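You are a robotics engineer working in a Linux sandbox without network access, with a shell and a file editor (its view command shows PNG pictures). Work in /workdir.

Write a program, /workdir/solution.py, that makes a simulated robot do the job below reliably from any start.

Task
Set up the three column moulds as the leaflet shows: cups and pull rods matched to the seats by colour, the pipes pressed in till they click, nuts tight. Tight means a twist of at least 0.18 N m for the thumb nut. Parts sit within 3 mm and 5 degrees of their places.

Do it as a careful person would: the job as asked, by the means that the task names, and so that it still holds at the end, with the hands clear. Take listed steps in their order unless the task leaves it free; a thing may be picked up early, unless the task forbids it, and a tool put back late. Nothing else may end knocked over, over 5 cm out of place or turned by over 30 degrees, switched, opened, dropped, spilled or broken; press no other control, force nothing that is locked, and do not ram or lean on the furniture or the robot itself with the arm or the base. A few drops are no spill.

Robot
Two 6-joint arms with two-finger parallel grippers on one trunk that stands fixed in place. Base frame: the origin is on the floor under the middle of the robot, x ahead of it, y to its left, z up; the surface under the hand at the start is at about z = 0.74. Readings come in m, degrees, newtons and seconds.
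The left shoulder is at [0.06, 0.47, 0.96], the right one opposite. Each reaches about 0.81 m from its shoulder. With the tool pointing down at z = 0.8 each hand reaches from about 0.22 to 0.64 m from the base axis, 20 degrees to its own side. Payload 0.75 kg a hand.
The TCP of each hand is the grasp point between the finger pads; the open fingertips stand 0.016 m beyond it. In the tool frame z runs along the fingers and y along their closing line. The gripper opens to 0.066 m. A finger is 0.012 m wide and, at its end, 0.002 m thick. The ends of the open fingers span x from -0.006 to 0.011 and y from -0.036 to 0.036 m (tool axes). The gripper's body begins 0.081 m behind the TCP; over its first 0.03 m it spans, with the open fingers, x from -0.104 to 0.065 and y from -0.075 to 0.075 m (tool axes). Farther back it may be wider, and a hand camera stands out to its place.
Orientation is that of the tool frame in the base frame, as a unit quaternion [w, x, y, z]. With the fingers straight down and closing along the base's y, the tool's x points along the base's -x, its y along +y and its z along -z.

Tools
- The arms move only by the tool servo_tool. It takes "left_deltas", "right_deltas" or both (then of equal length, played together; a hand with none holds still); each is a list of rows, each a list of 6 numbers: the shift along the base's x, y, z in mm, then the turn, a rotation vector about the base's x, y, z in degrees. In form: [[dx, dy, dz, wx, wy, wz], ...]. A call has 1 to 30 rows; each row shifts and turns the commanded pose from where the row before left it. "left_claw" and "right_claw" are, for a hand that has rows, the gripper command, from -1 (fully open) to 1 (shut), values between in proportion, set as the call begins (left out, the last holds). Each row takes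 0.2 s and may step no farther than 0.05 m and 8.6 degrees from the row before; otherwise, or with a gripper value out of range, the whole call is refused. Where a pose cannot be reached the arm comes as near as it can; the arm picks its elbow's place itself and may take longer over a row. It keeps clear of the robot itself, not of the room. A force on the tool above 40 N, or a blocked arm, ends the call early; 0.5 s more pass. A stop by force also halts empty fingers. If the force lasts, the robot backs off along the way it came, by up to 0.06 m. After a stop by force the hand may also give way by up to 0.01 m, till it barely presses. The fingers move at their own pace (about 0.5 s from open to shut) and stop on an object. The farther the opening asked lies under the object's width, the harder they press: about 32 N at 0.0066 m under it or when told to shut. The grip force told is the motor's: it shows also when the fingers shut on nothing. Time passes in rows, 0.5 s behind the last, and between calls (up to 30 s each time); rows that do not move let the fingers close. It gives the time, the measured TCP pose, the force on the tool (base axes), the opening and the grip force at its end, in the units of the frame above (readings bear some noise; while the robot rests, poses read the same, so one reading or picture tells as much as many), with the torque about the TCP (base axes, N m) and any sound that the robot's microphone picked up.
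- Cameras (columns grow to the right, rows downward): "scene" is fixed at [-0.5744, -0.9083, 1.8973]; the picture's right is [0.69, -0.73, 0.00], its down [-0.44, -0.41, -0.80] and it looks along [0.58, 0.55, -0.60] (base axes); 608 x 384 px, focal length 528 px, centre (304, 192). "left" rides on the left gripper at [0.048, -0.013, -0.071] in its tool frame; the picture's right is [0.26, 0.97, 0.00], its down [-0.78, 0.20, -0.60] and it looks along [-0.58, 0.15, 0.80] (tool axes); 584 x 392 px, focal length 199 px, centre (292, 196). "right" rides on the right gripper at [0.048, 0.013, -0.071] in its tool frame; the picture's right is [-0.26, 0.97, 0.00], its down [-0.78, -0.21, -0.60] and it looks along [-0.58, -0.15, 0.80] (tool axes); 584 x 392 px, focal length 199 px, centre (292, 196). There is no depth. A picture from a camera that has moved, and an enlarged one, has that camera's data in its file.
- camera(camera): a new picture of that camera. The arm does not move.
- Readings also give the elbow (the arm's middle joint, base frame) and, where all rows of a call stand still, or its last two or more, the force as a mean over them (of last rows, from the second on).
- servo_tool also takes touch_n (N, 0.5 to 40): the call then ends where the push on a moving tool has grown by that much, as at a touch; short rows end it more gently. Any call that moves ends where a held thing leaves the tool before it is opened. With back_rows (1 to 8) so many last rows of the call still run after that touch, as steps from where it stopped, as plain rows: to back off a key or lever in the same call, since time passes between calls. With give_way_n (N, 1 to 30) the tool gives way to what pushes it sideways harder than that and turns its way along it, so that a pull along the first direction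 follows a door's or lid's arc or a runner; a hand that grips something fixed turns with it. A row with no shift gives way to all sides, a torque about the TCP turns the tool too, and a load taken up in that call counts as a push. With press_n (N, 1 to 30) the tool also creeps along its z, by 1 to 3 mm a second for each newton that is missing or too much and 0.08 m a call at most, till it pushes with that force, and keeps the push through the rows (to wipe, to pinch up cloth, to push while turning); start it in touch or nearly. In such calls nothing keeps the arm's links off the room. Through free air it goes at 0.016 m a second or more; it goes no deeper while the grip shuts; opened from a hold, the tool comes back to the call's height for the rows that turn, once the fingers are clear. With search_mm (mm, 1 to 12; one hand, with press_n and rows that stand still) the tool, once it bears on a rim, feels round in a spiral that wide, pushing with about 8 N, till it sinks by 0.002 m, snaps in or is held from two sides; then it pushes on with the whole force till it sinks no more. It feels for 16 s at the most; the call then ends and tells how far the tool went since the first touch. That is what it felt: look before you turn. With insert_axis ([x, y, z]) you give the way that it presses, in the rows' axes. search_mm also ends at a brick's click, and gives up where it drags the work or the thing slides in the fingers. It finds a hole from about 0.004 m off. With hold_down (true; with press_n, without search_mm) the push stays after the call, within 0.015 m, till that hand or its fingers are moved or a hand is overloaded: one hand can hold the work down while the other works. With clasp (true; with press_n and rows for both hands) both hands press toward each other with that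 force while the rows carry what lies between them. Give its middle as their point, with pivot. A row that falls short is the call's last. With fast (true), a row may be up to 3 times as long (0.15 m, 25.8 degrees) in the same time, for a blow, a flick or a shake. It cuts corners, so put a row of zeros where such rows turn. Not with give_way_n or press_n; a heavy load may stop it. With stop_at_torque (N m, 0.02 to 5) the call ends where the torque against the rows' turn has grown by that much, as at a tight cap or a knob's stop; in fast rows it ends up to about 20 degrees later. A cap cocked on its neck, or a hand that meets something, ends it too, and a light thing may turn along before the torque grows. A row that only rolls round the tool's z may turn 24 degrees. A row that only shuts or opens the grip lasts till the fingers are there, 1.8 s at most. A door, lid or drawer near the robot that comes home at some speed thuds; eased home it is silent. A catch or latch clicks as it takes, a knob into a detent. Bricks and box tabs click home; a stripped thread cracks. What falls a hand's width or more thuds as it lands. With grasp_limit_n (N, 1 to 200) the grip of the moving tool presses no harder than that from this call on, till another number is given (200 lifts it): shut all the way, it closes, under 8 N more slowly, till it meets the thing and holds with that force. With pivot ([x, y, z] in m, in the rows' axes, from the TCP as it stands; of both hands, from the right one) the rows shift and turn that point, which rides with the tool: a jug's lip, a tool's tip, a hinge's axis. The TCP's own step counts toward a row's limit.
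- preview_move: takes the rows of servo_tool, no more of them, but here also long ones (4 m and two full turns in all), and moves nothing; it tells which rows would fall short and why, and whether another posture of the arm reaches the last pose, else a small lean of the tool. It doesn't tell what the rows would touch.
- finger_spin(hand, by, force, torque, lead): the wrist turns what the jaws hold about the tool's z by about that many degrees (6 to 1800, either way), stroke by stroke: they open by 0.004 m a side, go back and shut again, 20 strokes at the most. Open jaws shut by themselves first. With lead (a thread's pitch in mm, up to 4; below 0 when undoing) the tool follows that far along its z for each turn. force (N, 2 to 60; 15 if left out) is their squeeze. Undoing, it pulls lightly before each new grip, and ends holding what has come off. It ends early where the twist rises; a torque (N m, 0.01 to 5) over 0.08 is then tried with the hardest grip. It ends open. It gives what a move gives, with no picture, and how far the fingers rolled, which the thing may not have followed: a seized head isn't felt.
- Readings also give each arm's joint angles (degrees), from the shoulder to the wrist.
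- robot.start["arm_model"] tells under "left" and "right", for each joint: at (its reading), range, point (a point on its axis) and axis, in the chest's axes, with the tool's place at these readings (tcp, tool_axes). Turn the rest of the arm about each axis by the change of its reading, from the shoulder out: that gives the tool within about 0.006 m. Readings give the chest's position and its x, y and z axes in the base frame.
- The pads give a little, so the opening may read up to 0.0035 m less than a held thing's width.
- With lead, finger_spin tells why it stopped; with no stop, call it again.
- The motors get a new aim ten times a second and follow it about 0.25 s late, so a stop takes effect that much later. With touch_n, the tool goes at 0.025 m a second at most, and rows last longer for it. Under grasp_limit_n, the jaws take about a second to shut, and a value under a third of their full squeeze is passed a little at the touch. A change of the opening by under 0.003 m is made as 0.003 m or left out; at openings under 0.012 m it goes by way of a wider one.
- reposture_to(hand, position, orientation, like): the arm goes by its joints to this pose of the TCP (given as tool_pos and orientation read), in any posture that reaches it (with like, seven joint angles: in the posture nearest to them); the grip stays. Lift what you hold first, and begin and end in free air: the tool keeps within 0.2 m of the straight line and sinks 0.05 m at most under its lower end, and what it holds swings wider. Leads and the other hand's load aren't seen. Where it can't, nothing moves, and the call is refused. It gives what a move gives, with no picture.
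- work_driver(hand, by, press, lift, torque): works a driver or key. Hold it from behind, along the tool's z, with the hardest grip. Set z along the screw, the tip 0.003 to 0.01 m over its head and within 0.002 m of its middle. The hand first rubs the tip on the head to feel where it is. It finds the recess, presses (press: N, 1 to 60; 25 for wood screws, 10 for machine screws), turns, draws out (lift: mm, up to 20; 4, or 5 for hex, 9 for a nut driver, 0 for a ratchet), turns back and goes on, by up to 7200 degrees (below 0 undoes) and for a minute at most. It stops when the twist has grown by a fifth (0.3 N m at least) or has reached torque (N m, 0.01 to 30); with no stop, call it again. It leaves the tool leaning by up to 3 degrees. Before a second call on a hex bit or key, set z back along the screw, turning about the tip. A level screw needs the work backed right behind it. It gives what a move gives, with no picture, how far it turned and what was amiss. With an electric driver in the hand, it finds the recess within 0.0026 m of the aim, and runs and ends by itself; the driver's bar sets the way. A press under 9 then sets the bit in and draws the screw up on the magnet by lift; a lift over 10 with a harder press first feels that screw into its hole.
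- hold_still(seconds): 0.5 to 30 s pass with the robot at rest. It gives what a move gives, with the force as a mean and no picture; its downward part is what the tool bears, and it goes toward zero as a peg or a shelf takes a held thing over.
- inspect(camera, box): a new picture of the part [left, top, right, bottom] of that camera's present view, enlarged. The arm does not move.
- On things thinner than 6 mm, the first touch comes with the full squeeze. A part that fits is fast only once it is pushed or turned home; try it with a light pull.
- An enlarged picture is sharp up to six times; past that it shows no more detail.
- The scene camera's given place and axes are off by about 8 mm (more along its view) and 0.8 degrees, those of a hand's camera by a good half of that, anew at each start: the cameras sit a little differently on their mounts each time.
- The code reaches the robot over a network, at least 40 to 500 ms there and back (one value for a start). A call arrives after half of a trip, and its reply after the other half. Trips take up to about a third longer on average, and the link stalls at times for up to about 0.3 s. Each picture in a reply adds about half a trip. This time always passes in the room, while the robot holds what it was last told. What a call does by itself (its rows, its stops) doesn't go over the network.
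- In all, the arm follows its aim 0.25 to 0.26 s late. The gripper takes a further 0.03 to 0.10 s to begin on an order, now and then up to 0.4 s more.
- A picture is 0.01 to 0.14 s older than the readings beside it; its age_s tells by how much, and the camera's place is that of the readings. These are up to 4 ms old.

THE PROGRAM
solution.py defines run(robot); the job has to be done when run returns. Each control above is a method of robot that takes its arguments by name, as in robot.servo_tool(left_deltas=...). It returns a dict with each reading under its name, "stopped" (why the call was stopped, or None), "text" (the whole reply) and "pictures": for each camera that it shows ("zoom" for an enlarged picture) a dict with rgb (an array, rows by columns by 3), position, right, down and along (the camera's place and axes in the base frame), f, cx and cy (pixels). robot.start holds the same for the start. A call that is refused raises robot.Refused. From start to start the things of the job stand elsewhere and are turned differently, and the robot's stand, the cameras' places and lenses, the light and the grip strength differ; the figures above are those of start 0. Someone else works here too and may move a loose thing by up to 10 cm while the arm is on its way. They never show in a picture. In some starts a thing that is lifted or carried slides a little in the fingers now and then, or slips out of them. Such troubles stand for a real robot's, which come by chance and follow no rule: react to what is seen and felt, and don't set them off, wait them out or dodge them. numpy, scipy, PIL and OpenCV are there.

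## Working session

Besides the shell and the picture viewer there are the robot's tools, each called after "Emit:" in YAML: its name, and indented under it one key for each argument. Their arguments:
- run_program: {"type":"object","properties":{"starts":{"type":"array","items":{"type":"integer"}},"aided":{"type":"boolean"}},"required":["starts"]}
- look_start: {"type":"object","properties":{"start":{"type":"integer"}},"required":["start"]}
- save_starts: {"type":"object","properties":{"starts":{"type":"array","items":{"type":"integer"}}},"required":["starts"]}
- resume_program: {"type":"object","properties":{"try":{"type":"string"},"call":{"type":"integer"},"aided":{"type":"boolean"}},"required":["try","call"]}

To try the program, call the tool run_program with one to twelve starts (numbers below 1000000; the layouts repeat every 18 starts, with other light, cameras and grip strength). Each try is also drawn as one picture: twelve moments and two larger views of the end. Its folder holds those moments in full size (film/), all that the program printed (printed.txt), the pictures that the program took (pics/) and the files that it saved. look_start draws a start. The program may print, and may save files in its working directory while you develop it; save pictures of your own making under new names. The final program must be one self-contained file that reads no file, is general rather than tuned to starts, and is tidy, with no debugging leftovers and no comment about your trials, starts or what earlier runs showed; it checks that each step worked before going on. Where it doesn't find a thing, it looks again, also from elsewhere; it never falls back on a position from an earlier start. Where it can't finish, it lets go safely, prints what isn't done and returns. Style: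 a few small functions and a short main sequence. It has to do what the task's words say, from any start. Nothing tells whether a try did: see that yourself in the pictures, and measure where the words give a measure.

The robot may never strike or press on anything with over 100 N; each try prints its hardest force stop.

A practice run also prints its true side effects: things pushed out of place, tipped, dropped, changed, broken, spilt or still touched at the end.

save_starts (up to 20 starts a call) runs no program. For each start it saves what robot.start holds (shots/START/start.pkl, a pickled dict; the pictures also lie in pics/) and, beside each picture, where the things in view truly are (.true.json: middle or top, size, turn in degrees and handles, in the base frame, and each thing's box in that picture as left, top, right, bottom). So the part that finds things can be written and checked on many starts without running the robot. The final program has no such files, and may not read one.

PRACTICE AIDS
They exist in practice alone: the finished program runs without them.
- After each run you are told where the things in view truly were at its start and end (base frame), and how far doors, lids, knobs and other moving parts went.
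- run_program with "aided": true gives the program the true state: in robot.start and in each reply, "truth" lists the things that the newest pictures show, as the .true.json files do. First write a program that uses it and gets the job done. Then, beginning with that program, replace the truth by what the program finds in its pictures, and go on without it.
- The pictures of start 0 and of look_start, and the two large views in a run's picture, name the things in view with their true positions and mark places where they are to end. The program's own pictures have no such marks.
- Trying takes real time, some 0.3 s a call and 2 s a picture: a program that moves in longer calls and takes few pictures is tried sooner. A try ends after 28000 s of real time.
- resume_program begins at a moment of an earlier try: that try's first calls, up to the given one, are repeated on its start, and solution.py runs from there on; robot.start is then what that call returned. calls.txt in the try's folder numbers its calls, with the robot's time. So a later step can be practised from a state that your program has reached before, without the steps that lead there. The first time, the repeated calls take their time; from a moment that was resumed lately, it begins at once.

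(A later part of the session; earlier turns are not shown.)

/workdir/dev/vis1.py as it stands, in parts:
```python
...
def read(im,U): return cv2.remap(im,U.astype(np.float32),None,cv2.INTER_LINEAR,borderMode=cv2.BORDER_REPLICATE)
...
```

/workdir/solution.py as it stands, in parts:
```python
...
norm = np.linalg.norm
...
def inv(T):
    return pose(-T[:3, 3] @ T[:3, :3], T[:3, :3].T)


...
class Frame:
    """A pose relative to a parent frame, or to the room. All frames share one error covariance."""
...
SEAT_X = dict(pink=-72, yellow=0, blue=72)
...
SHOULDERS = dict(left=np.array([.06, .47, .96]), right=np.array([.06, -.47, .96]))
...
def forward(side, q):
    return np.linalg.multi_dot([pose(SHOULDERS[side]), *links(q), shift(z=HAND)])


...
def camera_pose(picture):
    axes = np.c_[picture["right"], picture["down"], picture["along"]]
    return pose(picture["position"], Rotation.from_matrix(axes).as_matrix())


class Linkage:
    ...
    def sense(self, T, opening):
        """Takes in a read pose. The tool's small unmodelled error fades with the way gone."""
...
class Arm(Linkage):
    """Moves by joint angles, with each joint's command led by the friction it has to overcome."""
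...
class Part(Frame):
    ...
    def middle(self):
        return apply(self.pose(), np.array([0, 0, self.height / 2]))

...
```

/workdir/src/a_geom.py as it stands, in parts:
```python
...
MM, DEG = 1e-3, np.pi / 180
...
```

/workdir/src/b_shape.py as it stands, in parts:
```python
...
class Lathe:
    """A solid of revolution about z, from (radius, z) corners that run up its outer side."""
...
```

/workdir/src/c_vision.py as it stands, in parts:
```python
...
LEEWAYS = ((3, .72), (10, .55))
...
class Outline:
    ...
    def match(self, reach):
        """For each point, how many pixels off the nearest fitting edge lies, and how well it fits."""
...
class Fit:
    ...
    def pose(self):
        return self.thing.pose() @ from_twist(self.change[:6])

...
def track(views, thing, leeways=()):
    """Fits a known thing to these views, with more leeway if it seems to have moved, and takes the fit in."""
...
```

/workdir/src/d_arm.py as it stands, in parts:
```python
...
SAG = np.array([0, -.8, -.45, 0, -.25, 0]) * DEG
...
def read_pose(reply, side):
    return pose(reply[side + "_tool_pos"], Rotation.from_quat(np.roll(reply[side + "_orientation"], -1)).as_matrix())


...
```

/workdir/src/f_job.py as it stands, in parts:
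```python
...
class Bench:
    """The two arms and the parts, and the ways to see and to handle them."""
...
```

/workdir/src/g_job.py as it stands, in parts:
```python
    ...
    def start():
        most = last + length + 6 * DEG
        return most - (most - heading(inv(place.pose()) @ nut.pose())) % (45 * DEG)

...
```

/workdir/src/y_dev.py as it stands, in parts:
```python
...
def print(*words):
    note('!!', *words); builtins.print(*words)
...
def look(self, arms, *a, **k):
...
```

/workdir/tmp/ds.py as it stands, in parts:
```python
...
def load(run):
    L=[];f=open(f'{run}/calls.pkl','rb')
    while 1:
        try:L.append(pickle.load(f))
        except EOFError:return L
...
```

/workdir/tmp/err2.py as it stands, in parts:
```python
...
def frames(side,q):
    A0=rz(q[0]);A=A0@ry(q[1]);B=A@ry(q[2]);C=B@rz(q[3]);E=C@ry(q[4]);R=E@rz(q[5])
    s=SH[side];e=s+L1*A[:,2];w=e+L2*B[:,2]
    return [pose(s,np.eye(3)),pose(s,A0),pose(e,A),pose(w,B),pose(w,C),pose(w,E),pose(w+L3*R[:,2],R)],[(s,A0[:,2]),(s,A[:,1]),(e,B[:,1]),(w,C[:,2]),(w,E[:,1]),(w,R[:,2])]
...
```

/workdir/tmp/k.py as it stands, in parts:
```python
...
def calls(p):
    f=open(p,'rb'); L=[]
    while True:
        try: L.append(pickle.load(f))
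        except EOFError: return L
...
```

```bash
cd /workdir; cat > tmp/ld.py <<'E'
import pickle,numpy as np
exec(open('/workdir/src/a_geom.py').read());exec(open('/workdir/src/b_shape.py').read());exec(open('/workdir/src/d_arm.py').read())
np.set_printoptions(precision=2,floatmode='fixed',sign=' ',suppress=True,linewidth=200)
D=pickle.load(open('/workdir/tmp/ds023.pkl','rb'))
long_,short,leads,LL=[],[],[],[]
for r,d in D.items():
    for s,L in d.items():
        for a,c in zip(L,L[1:]):
            e=(c['cs'][-1]-c['q']-SAG)/DEG
            mv=abs(c['q']-a['q']).max()/DEG
            if c['odd'] or abs(e).max()>20: continue
            if mv>15 and len(c['cs'])<30: long_.append(e);LL.append((c['cs'][-1]-c['belief'])/DEG)
            elif c['tag'].startswith('lined'): short.append(e);leads.append((c['cs'][-1]-c['belief'])/DEG)
for n,E in (('cmd-q-SAG after travel',long_),('lead at travel',LL),('cmd-q-SAG lined',short),('lead at lined',leads)):
    E=np.array(E);print(n,len(E));print(np.percentile(E,[1,10,50,90,99],axis=0))
E
python3 tmp/ld.py
```

```text
cmd-q-SAG after travel 1674
[[-1.25 -2.60 -2.22 -2.16 -3.35 -3.07]
 [-0.54 -1.23 -0.97 -0.78 -1.20 -1.27]
 [ 0.04 -0.09  0.26 -0.01 -0.04  0.01]
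 [ 0.57  0.66  1.60  0.79  0.81  0.95]
 [ 1.42  1.40  3.94  1.60  1.44  2.53]]
lead at travel 1674
[[-1.10 -2.14 -3.28 -2.66 -3.24 -2.81]
 [-0.40 -1.28 -1.38 -0.85 -1.27 -1.32]
 [ 0.07 -0.55  0.04 -0.01  0.07 -0.26]
 [ 0.50  0.58  1.51  0.84  1.51  0.96]
 [ 1.62  1.55  3.22  1.70  3.12  3.10]]
cmd-q-SAG lined 375
[[-0.48 -2.43 -1.94 -1.89 -3.69 -2.19]
 [-0.24 -1.58 -1.04 -0.78 -1.02 -0.62]
 [ 0.05 -0.78 -0.03  0.02  0.13  0.16]
 [ 0.46  0.30  1.92  0.61  0.90  0.79]
 [ 1.06  0.78  4.11  1.75  1.53  1.28]]
lead at lined 375
[[-0.56 -2.33 -1.89 -2.09 -3.72 -2.27]
 [-0.18 -1.33 -0.96 -0.70 -0.99 -0.58]
 [ 0.06 -0.69 -0.04  0.00  0.10  0.18]
 [ 0.48  0.01  1.93  0.56  0.76  0.75]
 [ 1.01  0.71  4.25  1.72  1.48  1.27]]
```

```bash
cd /workdir; cat > tmp/spr.py <<'E'
import pickle,numpy as np,glob,re,sys
exec(open('/workdir/src/a_geom.py').read());exec(open('/workdir/src/b_shape.py').read());exec(open('/workdir/src/d_arm.py').read())
np.set_printoptions(precision=1,floatmode='fixed',sign=' ',suppress=True,linewidth=200)
R={}
for d in glob.glob(f'/workdir/runs/{sys.argv[1]}_start*'):
    f=open(d+'/calls.pkl','rb');C={}
    while 1:
        try:c=pickle.load(f);C[c['n']]=c
        except EOFError:break
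    ns=[]
    for l in open(d+'/log.txt'):
        m=re.match(r'\s+#(\d+) ',l)
        if m: ns.append(int(m[1]))
        elif l.startswith('released') and len(ns)>3:
            a,b,c=[C[n] for n in ns[-3:]];s=b['side']
            if len(b['k'][s+'_deltas'])!=3 or a['side']!=s: continue
            A,B,Cc=[read_pose(x['r'],s) for x in(a,b,c)]
            kind=re.match(r'released (\w+ )?(\w+) \d',l)[2]
            R.setdefault(kind,[]).append([(B-A)[:3,3]@A[:3,Y]/MM,(B-A)[Z,3]/MM,(Cc-A)[:2,3]@A[:2,Y]/MM,a['r'][s+'_force'][2]])
for k,v in R.items():
    v=np.array(v);print(k,len(v),'side at opening',np.percentile(abs(v[:,0]),[50,90,100]),'z',np.percentile(v[:,1],[0,10,50]),'side after rise',np.percentile(abs(v[:,2]),[50,90,100]),'Fz',np.percentile(v[:,3],[50,100]))
E
python3 tmp/spr.py 023; cat tmp/s1.out tmp/s2.out
```

```text
cup 37 side at opening [ 0.5  1.4  2.3] z [-4.5 -3.6 -1.5] side after rise [ 1.3  3.3  3.7] Fz [  6.2  10.3]
pipe 58 side at opening [ 0.3  0.9  2.5] z [-5.8 -2.8  0.0] side after rise [ 0.6  1.9  4.0] Fz [ 0.9  8.3]
brace 17 side at opening [ 0.7  1.8  2.6] z [-10.1  -3.8  -0.8] side after rise [  0.7   3.2  10.5] Fz [ 3.9  9.1]
nut 31 side at opening [ 0.3  0.8  1.1] z [-7.8 -3.9 -1.1] side after rise [ 0.6  1.4  1.6] Fz [  5.7  16.5]
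rod 38 side at opening [ 0.3  1.2  2.3] z [-7.1 -4.2 -2.0] side after rise [ 0.7  1.7  2.5] Fz [  5.2  11.8]
collar 31 side at opening [ 0.3  1.2  1.4] z [-4.5 -3.9 -0.5] side after rise [ 0.8  1.6  2.5] Fz [ 5.1  8.0]
```

```bash
cd /workdir; W=170 ./lg 023_start10 | awk '/rehearsed drop pink rod/{f=1} f' | cut -c1-150 | head -44; echo; W=170 ./lg 023_start3 | awk '/nut does not go in/{f=1} f' | grep -v '^ #' | cut -c1-120 | head -24;  W=170 ./lg 023_start3 | tail -8 | cut -c1-150; cat tmp/s1.out tmp/s2.out
```

```text
!! rehearsed drop pink rod
 #844 t1678 R5} [538.7 -276.1 1031.9] F [4.4, 0.6, -1.9] o 14.4 
 #845 t1679 R3, c: -1.0} [539.2 -276. 1032.8] F [2.74, 0.35, -2.13] o 65.7 
 #846 t1681 R3, c: 1.0} [540.1 -275.7 1034.1] F [7.86, 1.07, 0.02] o 0.0 
 #847 t1683 R10} [497. -54.8 1088.9] F [-8.9, -7.4, -5.1] o 0.0 
!! Trouble: the pink rod has left the fingers
 #848 t1685 R3, c: 0.45} [497.2 -54.7 1089.3] F [-8.17, -7.56, -4.44] o 17.9 
 look #850 left right bas:0.68/502(0.3) pip:0.73/116(0.5) bra:0.78/325+17(0.1) pip:0.81/94(0.2) rod:0.06/57(1.2)
released pink rod 0.06 [0. 0. 0. -0. -0. -45.1]
 ~ pink rod tilt 0.1 true [549. -400. 757.] -27.0 94 err [51.4 -347.3 -99.7]
 #851 t1688 R8, c: -1.0} [307.7 -75.9 1139.7] F [1.2, 1.6, -3.2] o 66.1 
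 look #852 right bas:0.72/327(0.4) nut:0.89/43(0.2) bra:0.71/194(0.1) pip:0.90/56(0.1) pip:0.88/56(0.2) pip:0.79/53(0.2) nut:0.88/40(0.1) cup:0.42/39(
 #853 t1700 R5, c: -1.0} [426.2 -111.6 1024.4] F [0.1, 0.2, 2.4] o 66.1 
 look #854 right bas:0.70/375(0.2) bra:0.71/290(0.1) pip:0.72/75(0.2) nut:0.78/55(0.2) pip:0.74/77(0.1) pip:0.71/70(0.3) nut:0.86/42(0.1) cup:0.40/51(
 #855 t1708 R4, c: -1.0} [294.2 -46.8 1017.3] F [4.2, 9.3, 1.0] o 66.1 
 look #856 right bas:0.78/363(0.5) nut:0.85/42(0.0) pip:0.68/69(0.1) bra:0.75/162(0.1) pip:0.73/67(0.0) cup:0.32/43(0.1) pip:0.65/42(0.1) cup:0.51/43(
 #857 t1720 R14, c: -1.0} [288.1 -389.7 1042.8] F [3.0, 1.5, 2.2] o 66.1 
 look #858 right bas:0.70/228(0.6) rod:0.89/15(0.2) rod:0.92/45(0.1) nut:0.93/43(0.1) pip:0.40/41(0.1) bra:0.78/112(0.1)
 #859 t1722 L8, c: -1.0} [424.3 95.6 1006.9] F [-5.4, 7.1, -2.5] o 66.1 
 look #860 left bas:0.83/202(0.6) nut:0.90/57(0.1) pip:0.47/35(0.2) col:0.83/130(1.2) col:0.41/32(0.3) bra:0.71/115(0.1) col:0.82/125(0.6) cup:0.49/30
 #861 t1730 L5, c: -1.0} [308.2 92.5 1136.1] F [0.5, -1.3, -3.1] o 66.1 
 look #862 left bas:0.72/269(0.4) nut:0.82/41(0.1) col:0.70/98(0.1) pip:0.96/29(0.1) col:0.75/91(0.5) bra:0.66/129(0.1) pip:0.84/19(0.0) cup:0.35/29(0
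 #863 t1739 L4, c: -1.0} [298.2 57.8 1023.1] F [0.6, -1.0, 2.2] o 66.1 
 look #864 left bas:0.72/247(0.8) nut:0.82/41(0.1) col:0.80/122(0.3) pip:0.83/35(0.1) col:0.71/119(0.5) bra:0.73/63(0.1) cup:0.32/27(0.1) col:0.68/103
 #865 t1751 L8, c: -1.0} [297.3 155.8 1042.2] F [1.8, -4.4, 0.9] o 66.1 
 look #866 left bas:0.71/204(0.6) nut:0.94/43(0.1) col:0.73/36(0.6) pip:0.57/35(0.0) col:0.64/74(0.3)
 #867 t1754 R10, c: -1.0} [420.9 -259.2 1012. ] F [-4.4, -3.8, -1.4] o 66.1 
 look #868 right bas:0.77/297(0.5) nut:0.80/54(0.3) pip:0.81/67(0.3) bra:0.71/186(0.1) rod:0.80/122(0.1) pip:0.73/53(0.2) rod:0.45/41(0.2) cup:0.35/51
 #869 t1762 R4, c: -1.0} [297.7 -227.5 1026.8] F [3.6, 3.3, 1.4] o 66.1 
 look #870 right bas:0.79/376(0.2) nut:0.94/41(0.1) rod:0.82/119(0.5) bra:0.81/98(0.1) pip:0.78/66(0.1) pip:0.72/30(0.0) rod:0.74/53(0.1) cup:0.39/44(
 #871 t1772 R4, c: -1.0} [302.4 -317.8 1135.3] F [0.3, 0.7, -3.6] o 66.1 
 look #872 right bas:0.81/288(0.5) rod:0.77/108(0.1) nut:0.90/41(0.1) rod:0.73/105(0.1) pip:0.85/30(0.1) bra:0.67/149(0.0) pip:0.81/34(0.0) cup:0.39/3
 #873 t1783 R11, c: -1.0} [283. -390.3 1038.5] F [3.0, -0.1, 3.5] o 66.1 
 look #874 right bas:0.74/233(0.3) rod:0.86/17(0.1) rod:0.91/45(0.1) nut:0.85/43(0.1) pip:0.43/42(0.0) bra:0.73/112(0.1)
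 #875 t1786 L8, c: -1.0} [299.1 217.1 1010.6] F [-3.2, 4.7, -1.8] o 66.1 
 look #876 left bas:0.93/43(0.5) col:0.73/124(0.1) col:0.67/122(0.5) col:0.64/108(0.3)
 #877 t1797 L4, c: -1.0} [432.7 247. 1016.2] F [-5.6, 3.7, -2.6] o 66.1 
 look #878 left bas:0.73/44(0.6) col:0.74/110(1.1) col:0.73/122(0.5)
 #879 t1805 L5, c: -1.0} [310.8 263.5 1138.8] F [0.7, -0.3, -2.5] o 66.1 
 look #880 left bas:0.78/104(0.2) col:0.68/97(0.1) nut:0.91/36(0.0) col:0.74/92(0.4) col:0.69/94(0.2) bra:0.85/27(0.1)
 #881 t1815 L8, c: -1.0} [296.4 151.9 1041. ] F [2.8, -5.1, 1.0] o 66.1 
 look #882 left bas:0.70/207(0.8) nut:0.94/43(0.1) col:0.75/37(0.6) pip:0.64/39(0.0) col:0.65/74(0.2)
 #883 t1818 R9, c: -1.0} [290.5 -405.8 1013.7] F [-2.8, -2.5, -2.2] o 66.1 
 look #884 right bas:0.94/97(0.9) rod:0.76/134(0.1) rod:0.86/119(0.1)

!! Trouble: the nut does not go in
 look #676 right left nut:0.72/134+40(0.4)
lowered nut -3.0 [-0.7 0.5 2.1]
 look #682 right left nut:0.16/131+74(3.9)
released nut 0.16 [0. 0. 0. -0. 0. -0.3]
 ~ nut tilt 15.8 true [296. -243. 753.] -93.0 90 err [-12.6 2.9 1.7]
!! Trouble: the nut does not stand at its place
 look #686 right bas:0.79/345(0.1) nut:0.83/42(1.0) bra:0.79/111(0.1) rod:0.74/105(1.2) pip:0.65/63(0.5) pip:0.77/31(0.2
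 look #688 right bas:0.86/128(0.3) rod:0.67/122(0.7) rod:0.75/116(0.9) rod:0.77/106(0.0) nut:0.86/40(1.1)
 look #690 right bas:0.72/309(0.6) rod:0.71/106(0.6) rod:0.74/105(0.5) pip:0.81/21(0.4) nut:0.87/40(0.5) bra:0.74/146(0.
 look #692 right bas:0.77/345(0.4) bra:0.72/162(0.0) pip:0.66/62(0.2) pip:0.63/60(0.1) cup:0.42/40(0.1) col:0.78/108(1.0
 look #694 right bas:0.72/254(0.3) pip:0.80/68(0.2) rod:0.72/118(0.7) bra:0.77/157(0.2) pip:0.86/60(0.5) rod:0.65/92(0.1
 look #696 right bas:0.70/348(0.3) bra:0.74/212(0.3) pip:0.83/55(0.2) pip:0.75/54(0.1) pip:0.70/51(0.1) cup:0.30/37(0.1)
 look #698 right bas:0.67/377(1.3) bra:0.72/286(0.3) pip:0.81/69(0.3) pip:0.74/68(0.3) pip:0.75/66(0.2) cup:0.27/41(0.1)
 look #700 right bas:0.78/152(0.3) rod:0.69/125(1.3) rod:0.75/121(0.1) cup:0.51/31(0.1) bra:0.86/49(0.1)
found nut 0.52 [420.5 -442.6 757. ] 79.28
fetch nut 9.27 ('right', 36) 
 look #702 right nut:0.23/44(0.2) rod:0.69/98(1.9) rod:0.61/77(0.4) rod:0.81/47(0.5)
!! Trouble: the nut is not where it was
 look #706 right bas:0.88/119(0.1) rod:0.68/124(0.6) rod:0.74/118(0.5) rod:0.76/106(0.1) nut:0.87/40(0.5)
 look #708 right bas:0.82/147(0.2) rod:0.71/127(0.8) rod:0.75/124(0.1) cup:0.31/30(0.1) bra:0.85/30(0.0)
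found nut 0.52 [420.2 -442.6 757.2] 79.9
fetch nut 9.18 ('right', -36) 
 look #710 right bas:0.61/153(1.2) nut:0.02/34(6.2) rod:0.51/147(1.1) rod:0.77/74(0.5) rod:0.88/72(0.6) cup:0.66/23(0.2)
== withdraw None call 744 t 1775 cpu 234
 #745 t1784 R30, c: -1.0} [197.7 -498.4 1184.3] F [-1.3, 0.1, 0.8] o 65.8 
 #746 t1786 R8, c: -1.0} [308.8 -388.9 1047.4] F [1.1, 2.1, 3.1] o 65.8 
 look #747 right bas:0.58/210(35.4) rod:0.04/39(0.2) rod:0.02/75(0.3) nut:0.06/32(0.2) pip:0.61/41(0.1)
 look #749 left right bas:0.62/495+502(34.8) col:0.78/77(0.2) col:0.74/49+93(0.2) pip:0.72/79+68(0.4) col:0.75/139+46(0.3) cup:0.47/52+42(0.1) bra:0.7
!! Not in place: collar, collar, collar, pink rod, yellow rod, blue rod, nut, nut
!! The job is not finished.
== end call 749 t 1786 cpu 236 mem 216
```

```bash
cd /workdir; W=170 ./lg 023_start10 | awk '/rehearsed drop pink rod/{f=1} f' | awk '/found pink rod/{f=1} f' | cut -c1-150 | head -34; cat tmp/s1.out tmp/s2.out
```

```text
found pink rod 0.52 [559.2 -390.9 756.3] 94.61
fetch pink rod 10.32 ('right', -36) 
 #885 t1831 R25, c: 0.0} [558.6 -484. 823.7] F [1.1, -0.4, 2.3] o 33.1 
 look #886 right bas:0.65/131(0.3) rod:0.48/99(4.8) rod:0.85/76(0.7) nut:0.54/28(0.3) cup:0.55/13(0.1) rod:0.98/13(0.2) pip:0.73/20(0.1)
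 #887 t1834 R11} [553.6 -482.3 802.7] F [0.6, 0.7, 2.8] o 33.1 
 look #888 right bas:0.60/86(0.3) rod:0.62/106(0.6) rod:0.83/69(0.3) nut:0.58/33(0.3) cup:0.79/13(0.1) rod:0.91/14(0.0) pip:0.38/22(0.0)
 #889 t1838 R13} [555.3 -482.2 770.8] F [-15.1, 2.5, 16.2] o 33.1 
 #890 t1840 R9} [558.8 -482.7 769.3] F [-16.0, 1.6, 20.7] o 33.1 
 #891 t1843 R9} [560.8 -482.9 768.7] F [-7.1, 0.0, 24.1] o 33.1 
 #892 t1845 R9} [562.1 -482.9 769.1] F [-10.1, 0.2, 28.3] o 33.1 
 #893 t1848 R9} [563.3 -482.6 768.5] F [-4.7, 0.0, 31.2] o 33.1 
 #894 t1850 R9} [560.1 -480.9 770.6] F [-5.2, 1.2, 27.6] o 33.1 
 #895 t1852 R8} [558.5 -481.5 770.4] F [7.2, -2.5, 26.4] o 33.1 
 #896 t1854 R7} [556. -481.3 771. ] F [-0.9, -0.3, 26.9] o 33.1 
 #897 t1856 R3, c: 1.0} [554.7 -482.2 771.2] F [-0.87, -1.05, 27.53] o 0.0 
!! Trouble: the fingers did not get the pink rod
 #898 t1857 R3, c: 0.45} [554.9 -482.2 771. ] F [2.89, -2.66, 26.8] o 17.9 
 #899 t1860 R14} [532.3 -479.5 782.9] F [7.0, -3.1, -5.5] o 17.9 
 #900 t1866 R24, c: -1.0} [410.8 -438.2 1014.5] F [6.5, -0.1, 0.7] o 65.7 
 look #901 right bas:0.80/111(0.3) rod:0.81/128(0.2) nut:0.87/32(0.1) cup:0.38/13(0.1) bra:0.84/34(0.0)
 #902 t1871 R6, c: -1.0} [299.9 -323.4 1135.3] F [-0.1, 0.2, -2.5] o 65.7 
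 look #903 right bas:0.81/284(0.4) rod:0.74/108(0.3) nut:0.89/41(0.1) rod:0.73/104(0.1) pip:0.89/26(0.1) bra:0.69/138(0.0) pip:0.82/30(0.1) cup:0.43/3
found pink rod 0.52 [549.8 -387.6 754.1] 94.95
!! Trouble: no arm can bring the pink rod to its place
 #904 t1882 R3, c: -1.0} [299.3 -323.5 1137.6] F [1.17, -0.21, -1.37] o 65.7 
!! Trouble: no arm can bring the pink rod to its place
 #905 t1889 R3, c: -1.0} [299.3 -323.5 1138.2] F [1.48, -0.01, -0.71] o 65.7 
!! Trouble: no arm can bring the pink rod to its place
 #906 t1896 R3, c: -1.0} [299.2 -323.5 1138.7] F [1.44, 0.25, -0.4] o 65.7 
!! Trouble: no arm can bring the pink rod to its place
 #907 t1904 R3, c: -1.0} [298.9 -323.5 1139.3] F [1.13, 0.42, -0.28] o 65.7 
!! Trouble: no arm can bring the pink rod to its place
 #908 t1911 R3, c: -1.0} [298.8 -323.5 1139.6] F [1.26, 0.74, -0.06] o 65.7 
!! Trouble: no arm can bring the pink rod to its place
```

```bash
cd /workdir; ./vw 023_start10 884 886 888 903; cat tmp/s1.out tmp/s2.out; top -bn1 | head -12 | tail -6
```

```text
  PID USER      PR  NI    VIRT    RES    SHR S  %CPU  %MEM     TIME+ COMMAND
25312 agent     20   0  538420 232620  52192 R  97.5   5.7   2:51.94 python3.13
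25314 agent     20   0  531180 225288  52376 R  97.5   5.5   2:51.79 python3.13
  441 root      20   0   41012  23596   5020 S   4.9   0.6   6:11.25 python3.13
    1 root      10 -10   67164  14264   9976 S   0.0   0.3   2:52.36 process_a+
    2 root      20   0       0      0      0 S   0.0   0.0   0:00.01 kthreadd
```

View /workdir/tmp/a.png

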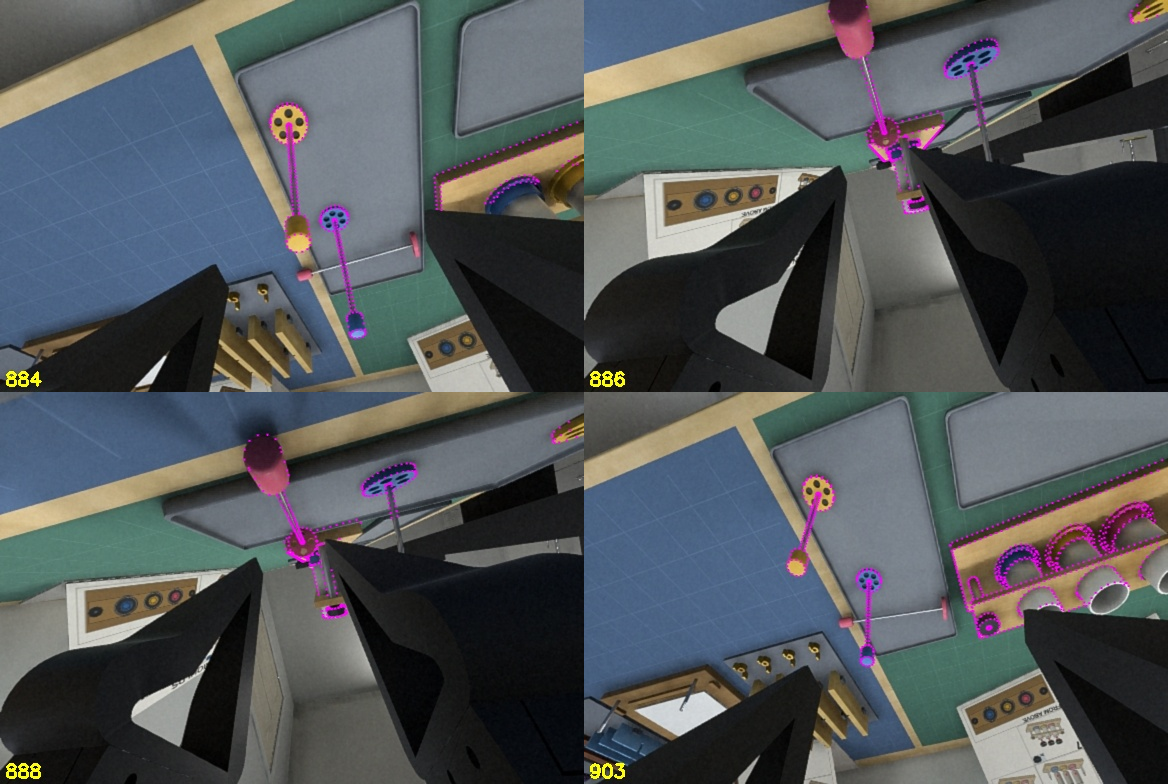

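```bash
cd /workdir; W=190 ./lg 023_start7 | grep -B14 -A22 'held thing left the tool; the commanded pose is now the measured one$' | cut -c1-190 | head -60; grep -l 'left the tool\|has left the fingers' runs/02[12]_start*/log.txt
```

```text
found nut 0.59 [521.7 18.4 864.1] 1.55
fetch nut 9.43 ('left', -24) relay [371.2 -77.7 744. ] 0
 #743 t1751 L27, c: -0.35} [517.2 32.5 914.3] F [-9.1, 9.0, -0.7] o 45.0 
 look #744 left bas:0.92/112(0.5) nut:0.79/52(0.6) nut:0.70/40(0.1) pip:0.65/62(0.2) bra:0.50/52(0.0) pip:0.63/53(0.1)
 #745 t1754 L10} [520.1 23.8 901.6] F [-0.4, 1.9, 1.4] o 45.0 
 look #746 left bas:0.90/91(0.1) nut:0.85/65(0.5) nut:0.88/34(0.1) pip:0.72/50(0.1) bra:0.60/50(0.2) pip:0.65/52(0.0)
 #747 t1758 L10} [518.1 25.9 894.7] F [6.8, -6.8, -1.2] o 45.0 
 #748 t1761 L10} [519.5 25.1 885.5] F [1.0, -1.2, 3.1] o 45.0 
 #749 t1764 L8} [517.6 26.7 879. ] F [-0.1, -0.2, 1.8] o 45.0 
 #750 t1765 L3, c: 1.0} [517.4 26.7 878.7] F [-3.54, 3.28, 1.31] o 26.0 
 #751 t1767 L5} [511.7 29.9 886.9] F [-0.3, -0.9, -13.6] o 26.0 
in hand nut 26.0 32.1
 ~ nut tilt 1.6 true [518. 27. 872.] -7.0 2 err [3.7 -5.5 -5.9]
 #752 t1771 L30} [486.4 -0. 895.3] F [-3.7, 3.4, -0.9] o 0.0 {'stopped': 'stopped in row 10 (left hand): the held thing left the tool; the commanded pose is now the measured one', 'stopped i
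!! Trouble: the left arm was stopped: stopped in row 10 (left hand): the held thing left the tool; the commanded pose is now the measured one
 #753 t1772 L3, c: 0.45} [485.5 -0.7 895.4] F [-2.38, 2.41, -0.56] o 17.9 
 #754 t1776 L14} [484.9 -1.3 940.9] F [4.4, -4.9, -1.7] o 17.9 
 #755 t1780 L13, c: -1.0} [300.8 157.7 1050.3] F [3.5, -4.9, 1.4] o 66.0 
 look #756 left bas:0.63/201(9.4) nut:0.82/42(0.1) col:0.68/34(0.6) pip:0.44/39(0.0) col:0.71/71(0.0)
 #757 t1784 R13, c: -1.0} [306.1 -48.3 1129. ] F [-6.2, -11.7, -8.4] o 65.8 
 look #758 right bas:0.61/326(0.4) nut:0.80/41(0.2) bra:0.72/193(0.3) pip:0.72/54(0.1) pip:0.60/54(0.3) pip:0.51/52(0.1) cup:0.26/39(0.0) cup:0.40/33(0.1) col:0.77/70(0.7) cup:0.33/32(0.0) c
found nut 0.63 [290.3 -139.8 753.1] 1.61
fetch nut 1.03 ('right', 0) 
 #759 t1798 R10, c: -0.35} [297.6 -133.8 814. ] F [4.1, 7.0, -3.3] o 44.7 
 look #760 right bas:0.69/86(0.5) nut:0.84/55(2.0)
 #761 t1802 R12} [291.4 -136. 787.5] F [-3.1, -5.0, 1.1] o 44.7 
 look #762 right bas:0.72/52(0.2) nut:0.86/76(0.4)
 #763 t1805 R7} [292.4 -136. 786.3] F [-2.4, -4.9, 1.4] o 44.7 
 #764 t1808 R10} [292.9 -135.9 770. ] F [-4.1, -4.4, 2.2] o 44.7 
 #765 t1810 R7} [294.2 -135.9 766.8] F [-4.2, -5.0, 2.7] o 44.7 
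 #766 t1812 R3, c: 1.0} [294.1 -135.8 766.7] F [-4.03, -5.25, 2.11] o 25.7 
 #767 t1814 R5} [293.4 -135.7 802.6] F [0.1, -0.5, -4.7] o 25.7 
in hand nut 25.7 31.8
 ~ nut tilt 0.3 true [294. -137. 785.] -93.0 0 err [0.4 -0.9 -0.6]
 #768 t1818 R13} [506.8 -263.1 915.2] F [-9.7, -3.9, -1.1] o 25.7 
 look #770 right left bas:0.54/100+95(0.8) bra:0.55/130+396(0.3) pip:0.70/25+198(0.5) cup:0.43/27+36(0.2) nut:0.82/127+61(1.7)
 #771 t1823 R10} [509.4 -256.7 898.2] F [-7.6, -3.4, -0.1] o 25.7 
runs/022_start1/log.txt
```

```bash
cd /workdir; W=190 ./lg 022_start1 | grep -m1 -B12 -A6 -E 'left the tool|has left the fingers' | cut -c1-170; echo; W=190 ./lg 023_start7 | grep -B8 'found nut 0.59' | cut -c1-150; ls runs; cat tmp/s1.out tmp/s2.out
```

```text
 #121 t222 R9} [378.7 -82.2 890.7] F [1.1, 1.0, 2.0] o 61.7 
 look #122 right fin:0.94/69(0.1) bas:0.74/335(0.3) pip:0.83/112(0.4) cup:0.70/67(0.1) nut:0.92/34(0.2) cup:0.78/34(0.2)
 #123 t224 R9} [377.5 -83.3 887.5] F [3.1, 3.5, -1.7] o 61.7 
 #124 t226 R7} [376.5 -82.6 887.7] F [2.9, 3.6, -1.0] o 61.7 
 #125 t228 R6} [375.6 -81.5 888. ] F [-0.7, 0.1, -1.9] o 61.7 
 #126 t231 R11} [376.6 -81.3 863.7] F [-0.5, -1.4, 2.6] o 61.7 
 #127 t233 R7} [375.6 -81.8 859.4] F [-2.0, -2.9, 1.7] o 61.7 
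 #128 t235 R3, c: 1.0} [375.5 -81.8 859.3] F [-1.42, -2.15, 1.76] o 42.7 
 #129 t236 R5} [375.4 -81.8 892.7] F [0.2, -0.6, -4.4] o 42.7 
 look #130 right bas:0.69/220(0.1) pip:0.67/131(1.3) cup:0.81/30(0.1) nut:0.93/39(0.2) cup:0.77/29(0.1)
in hand pipe [-0.7 0.5 1. -0. 0.5 -0. ] 31.3
 ~ pipe tilt 0.4 true [371. -76. 838.] 58.0 0 err [0.1 1.2 1.4]
 #131 t239 R7} [525.2 -190.8 927.8] F [-4.8, -2.9, -0.9] o 0.0 {'stopped': 'stopped in row 7 (right hand): the held thing left the tool; the commanded pose is now the mea
!! Trying again: the right arm was stopped: stopped in row 7 (right hand): the held thing left the tool; the commanded pose is now the measured one
!! Trying again: the pipe is not in the fingers
 #132 t241 R3, c: -1.0} [524.9 -190.7 927.9] F [-5.4, -2.92, -1.37] o 66.1 
 #133 t245 R14} [524.8 -190.6 974.3] F [-13.3, -8.0, -4.1] o 66.1 
 #134 t247 R8, c: -1.0} [428.6 -255.1 1023.5] F [6.8, 4.0, 2.3] o 66.1 
 look #135 right fin:0.95/107(0.0) bas:0.80/411(0.2) bra:0.94/282(0.1) cup:0.67/61(0.2) cup:0.83/76(0.2) cup:0.65/81(0.6) rod:0.67/46(1.2) rod:0.70/77(0.2)

 #735 t1711 L11, c: -1.0} [432.1 250.4 1027.7] F [6.9, -4.1, 1.8] o 66.0 
 look #736 left bas:0.73/51(0.7) col:0.79/89(0.4) col:0.69/119(0.1)
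 #737 t1718 L5, c: -1.0} [308. 277. 1136.5] F [4.3, -2.8, 3.9] o 66.0 
 look #738 left bas:0.82/107(0.8) col:0.69/92(0.1) col:0.73/95(0.2) col:0.71/93(0.1) cup:0.47/15(0.0) bra:0.85/20(0.0)
 #739 t1726 L7, c: -1.0} [431.2 107.5 1011.3] F [-6.7, 7.6, -3.3] o 66.0 
 look #740 left bas:0.77/215(0.5) nut:0.92/35(0.1) pip:0.78/25(0.3) col:0.75/132(0.5) col:0.83/114(0.1) bra:0.73/100(0.1) cup:0.39/38(0.0) cup:0.48/22
 #741 t1734 L5, c: -1.0} [314.1 100.8 1142. ] F [0.0, 0.6, -4.3] o 66.0 
 look #742 left bas:0.72/267(0.6) nut:0.84/43(0.1) col:0.69/103(0.3) pip:0.75/30(0.1) col:0.75/95(0.2) bra:0.75/126(0.0) pip:0.66/31(0.0) cup:0.47/33(
found nut 0.59 [521.7 18.4 864.1] 1.55
002_start1
003_start0
004_start0
005_start13
006_start12
006_start3
006_start5
007_start12
007_start7
008_start12
009_start13
009_start15
010_start13
010_start15
011_start1
011_start2
012_start3
013_start3
013_start4
013_start5
013_start6
014_start3
015_start3
015_start4
015_start5
015_start6
016_start13
016_start15
016_start2
016_start4
016_start5
016_start6
017_start15
018_start2
019_start6
020_start18
020_start19
020_start20
020_start21
020_start22
020_start23
020_start24
020_start25
020_start26
020_start27
020_start28
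020_start30
021_start0
021_start1
021_start13
021_start3
021_start5
021_start8
022_start0
022_start1
022_start13
022_start3
022_start8
023_start0
023_start1
023_start10
023_start12
023_start14
023_start16
023_start3
023_start4
023_start5
023_start6
023_start7
023_start8
024_start1
024_start10
024_start12
024_start3
024_start8
023_start12 replayed 790 of 790
023_start14 replayed 1247 of 1247
```

```bash
cd /workdir; cat > tmp/at.py <<'E'
# loads recorded states into the present code
import sys,json,pickle,time,os,glob
os.makedirs('/workdir/tmp/at',exist_ok=True);os.chdir('/workdir/tmp/at');exec(open('/workdir/solution.py').read())
from PIL import Image
np.set_printoptions(suppress=True,linewidth=200,precision=1)
def note(*w): pass
Bench.look=_look
def loadpic(p):
    d=json.load(open(p[:-4]+'.json')); d={k:np.array(v) if isinstance(v,list) else v for k,v in d.items()}; d['rgb']=np.array(Image.open(p).convert('RGB')); return d
def states(run):
    f=open(f'/workdir/runs/{run}/states.pkl','rb')
    while 1:
        try: yield pickle.load(f)
        except (EOFError,pickle.UnpicklingError): return
NEXT=[]
def photo(self,points=None):
    p=NEXT.pop(0);self.sense(camera_pose(p)@inv(self.camera.nominal),self.opening);return p
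Arm.photograph=photo
def bench(run):
    class R: Refused=Exception
    R.start=pickle.load(open(f'/workdir/runs/{run}/start.pkl','rb'))
    for k in SHOULDERS: R.start['pictures'][k]=loadpic(f'/workdir/runs/{run}/pics/000_{k}.png')
    Frame.frames,Frame.cov=[],np.zeros((0,0));NEXT[:]=[R.start['pictures'][k] for k in SHOULDERS]
    return Bench(R)
def restore(b,st):
    F=Frame.frames
    for a,(q,o,h) in zip(b.arms,st['arms']): a.q=q;a.opening=None;a.sense(forward(a.side,q),o);a.held=h and F[h]
    for f,d in zip(F,st['frames']):
        for k,v in d.items(): setattr(f,k,(None if v is None else F[v]) if k=='parent' else v)
    Frame.cov=st['cov'].copy();NEXT[:]=[loadpic(p) for p in st['pics']]
    return [b.arms[s=='right'] for s in st['sides']],[F[i] for i in st['first']]
def relook(b,st):
    arms,first=restore(b,st);return b.look(arms,first,None,st['others'])
def tr(part,st):
    L=[t for t in st['truth'] or [] if part.kind in t['name'].split()[-1] and (part.colour not in SEAT_X or part.colour in t['name'])]
    return min(L,key=lambda t:norm(t['centre']-part.middle())) if L else None
def err(b,part,st):
    t,tb=tr(part,st),tr(b.base,st)
    return (np.array(t['centre'])-tb['centre']-part.middle()+b.base.middle())/MM if t and tb else np.full(3,np.nan)
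def draw(views,fits,path,k=2):
    ims=[]
    for view in views:
        im=cv2.resize(np.ascontiguousarray(view.rgb.astype(np.uint8)[...,::-1]),None,fx=k,fy=k,interpolation=cv2.INTER_CUBIC)
        for f in fits:
            for o in f.outlines if f.quality else []:
                if o.view is view:
                    off,w=o.match(2)
                    for u,d,ww in zip(o.pixels,off,w): cv2.circle(im,tuple(int(((x+.5)*k-.5)*16) for x in u),20,(0,255,0) if ww>.5 and abs(d)<1.3 else (0,0,255),-1,cv2.LINE_AA,4)
        ims.append(im)
    cv2.imwrite(path,np.hstack(ims))
E
./build y_dev.py; cat > tmp/q1.py <<'E'
exec(open('/workdir/tmp/at.py').read())
ims=[]
for run,n in (('023_start6',964),('023_start14',None)):
    b=bench(run)
    for st in states(run):
        if st['n']==n or n is None and 'sight' in st['who'] and Frame.frames[st['first'][-1]].kind=='rod' and len(ims)<2 and st['n']>950:
            views,fits=relook(b,st);p=Frame.frames[st['first'][-1]]
            print(run,st['n'],fits[p].quality,err(b,p,st));draw(views,[fits[p]],'x.png',1.5);ims.append(cv2.imread('x.png'))
cv2.imwrite('/workdir/tmp/a.png',np.vstack(ims))
E
cat tmp/s1.out tmp/s2.out; python3 tmp/q1.py
```

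```text
023_start12 replayed 790 of 790
023_start14 replayed 1247 of 1247
023_start6 964 0.4643770343684892 [3.4 2.  0.7]
023_start14 954 0.5444290051039627 [-1.3  2.4  0.2]
```

View /workdir/tmp/a.png

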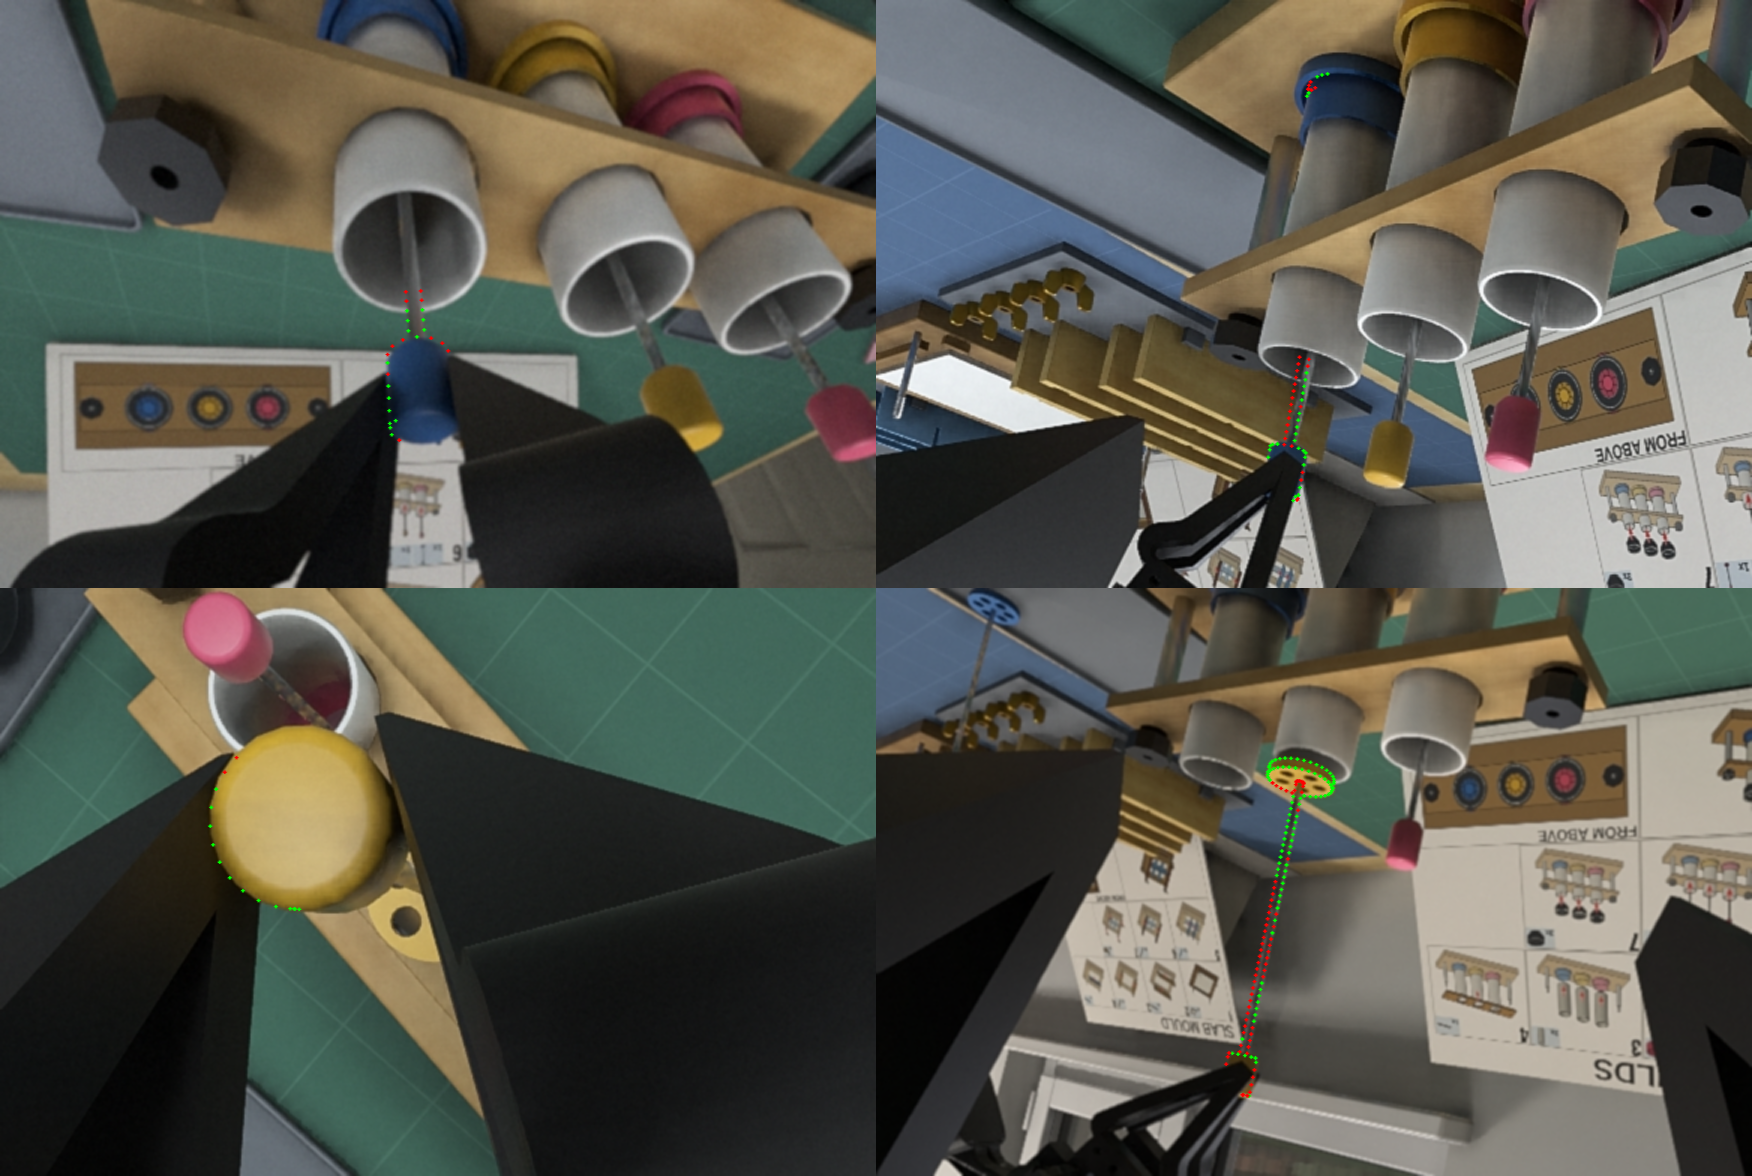

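```bash
cd /workdir; cat > tmp/q2.py <<'E'
exec(open('/workdir/tmp/at.py').read())
def rod(c,w=2,k=7.5,f=0,z0=158,ft=5,fr=18,wire='wire'):
    knob=[(0,z0),(k,z0),(k,178),(0,178)] if not f else [(0,z0),(k-f,z0),(k,z0+f),(k,178-f),(k-f,178),(0,178)]
    return [Lathe(c,[(0,0),(fr,0),(fr,ft),(0,ft)]),Lathe(wire,[(w,ft),(w,z0)]),Lathe(c,knob)]
V=eval(sys.argv[1]);R={i:{} for i in range(len(V))}
for run in sys.argv[2:]:
    b=bench(run);k=0
    for st in states(run):
        if st['first'] and Frame.frames[st['first'][-1]].kind=='rod':
            p=Frame.frames[st['first'][-1]];d=st['frames'][st['first'][-1]];k+=1
            if k%2: continue
            arms,first=restore(b,st);inside=p.pose()[2,3]<.8 and abs(p.pose()[1,3]-b.base.pose()[1,3])<.1
            key=('approach' if 'approach' in st['who'] else 'in pipe' if inside else 'held' if 'sight' in st['who'] else 'other')
            first=first[:-1];views,_=b.look(arms,first)
            S=[(f.fix) for f in Frame.frames],Frame.cov.copy()
            for i,v in enumerate(V):
                for f,x in zip(Frame.frames,S[0]):f.fix=x
                Frame.cov=S[1].copy();p.solids=rod(p.colour,**v);fit=track(views,p,LEEWAYS[:1])
                R[i].setdefault(key,[]).append([fit.quality,norm(err(b,p,st)[:2])])
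for i,v in enumerate(V): print(v,' '.join('%s %d q%.2f min%.2f e%.1f'%(k,len(x),np.mean(x,0)[0],np.min(x,0)[0],np.nanmean(x,0)[1]) for k,x in sorted(R[i].items())))
E
cat tmp/s1.out tmp/s2.out; timeout 550 python3 tmp/q2.py "[{},dict(w=1.75),dict(w=1.5),dict(w=1.25),dict(w=1.5,f=1),dict(w=1.5,k=7.2),dict(w=1.5,ft=4),dict(w=1.5,z0=157),dict(w=1.5,z0=159)]" 023_start14 023_start6
```

```text
023_start12 replayed 790 of 790
023_start6 replayed 1206 of 1206
023_start14 replayed 1247 of 1247
{} approach 15 q0.57 min0.37 e3.7 held 16 q0.62 min0.48 e2.1 in pipe 9 q0.51 min0.41 e2.0 other 4 q0.71 min0.61 e3.8
{'w': 1.75} approach 15 q0.58 min0.31 e3.7 held 16 q0.65 min0.51 e2.2 in pipe 9 q0.55 min0.40 e2.5 other 4 q0.71 min0.61 e3.9
{'w': 1.5} approach 15 q0.56 min0.28 e3.6 held 16 q0.64 min0.51 e2.1 in pipe 9 q0.53 min0.39 e2.5 other 4 q0.68 min0.54 e4.3
{'w': 1.25} approach 15 q0.55 min0.32 e3.7 held 16 q0.58 min0.44 e2.1 in pipe 9 q0.51 min0.40 e2.5 other 4 q0.67 min0.51 e4.4
{'w': 1.5, 'f': 1} approach 15 q0.57 min0.31 e3.6 held 16 q0.62 min0.48 e2.1 in pipe 9 q0.51 min0.38 e2.4 other 4 q0.69 min0.52 e4.0
{'w': 1.5, 'k': 7.2} approach 15 q0.55 min0.31 e3.8 held 16 q0.63 min0.50 e2.1 in pipe 9 q0.50 min0.40 e2.8 other 4 q0.68 min0.59 e3.7
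{'w': 1.5, 'ft': 4} approach 15 q0.57 min0.35 e3.8 held 16 q0.61 min0.46 e2.3 in pipe 9 q0.54 min0.39 e2.3 other 4 q0.66 min0.50 e4.5
{'w': 1.5, 'z0': 157} approach 15 q0.54 min0.29 e3.7 held 16 q0.64 min0.50 e2.1 in pipe 9 q0.51 min0.41 e2.4 other 4 q0.69 min0.57 e3.4
{'w': 1.5, 'z0': 159} approach 15 q0.58 min0.29 e3.7 held 16 q0.63 min0.46 e2.1 in pipe 9 q0.52 min0.39 e2.6 other 4 q0.69 min0.57 e3.7
```

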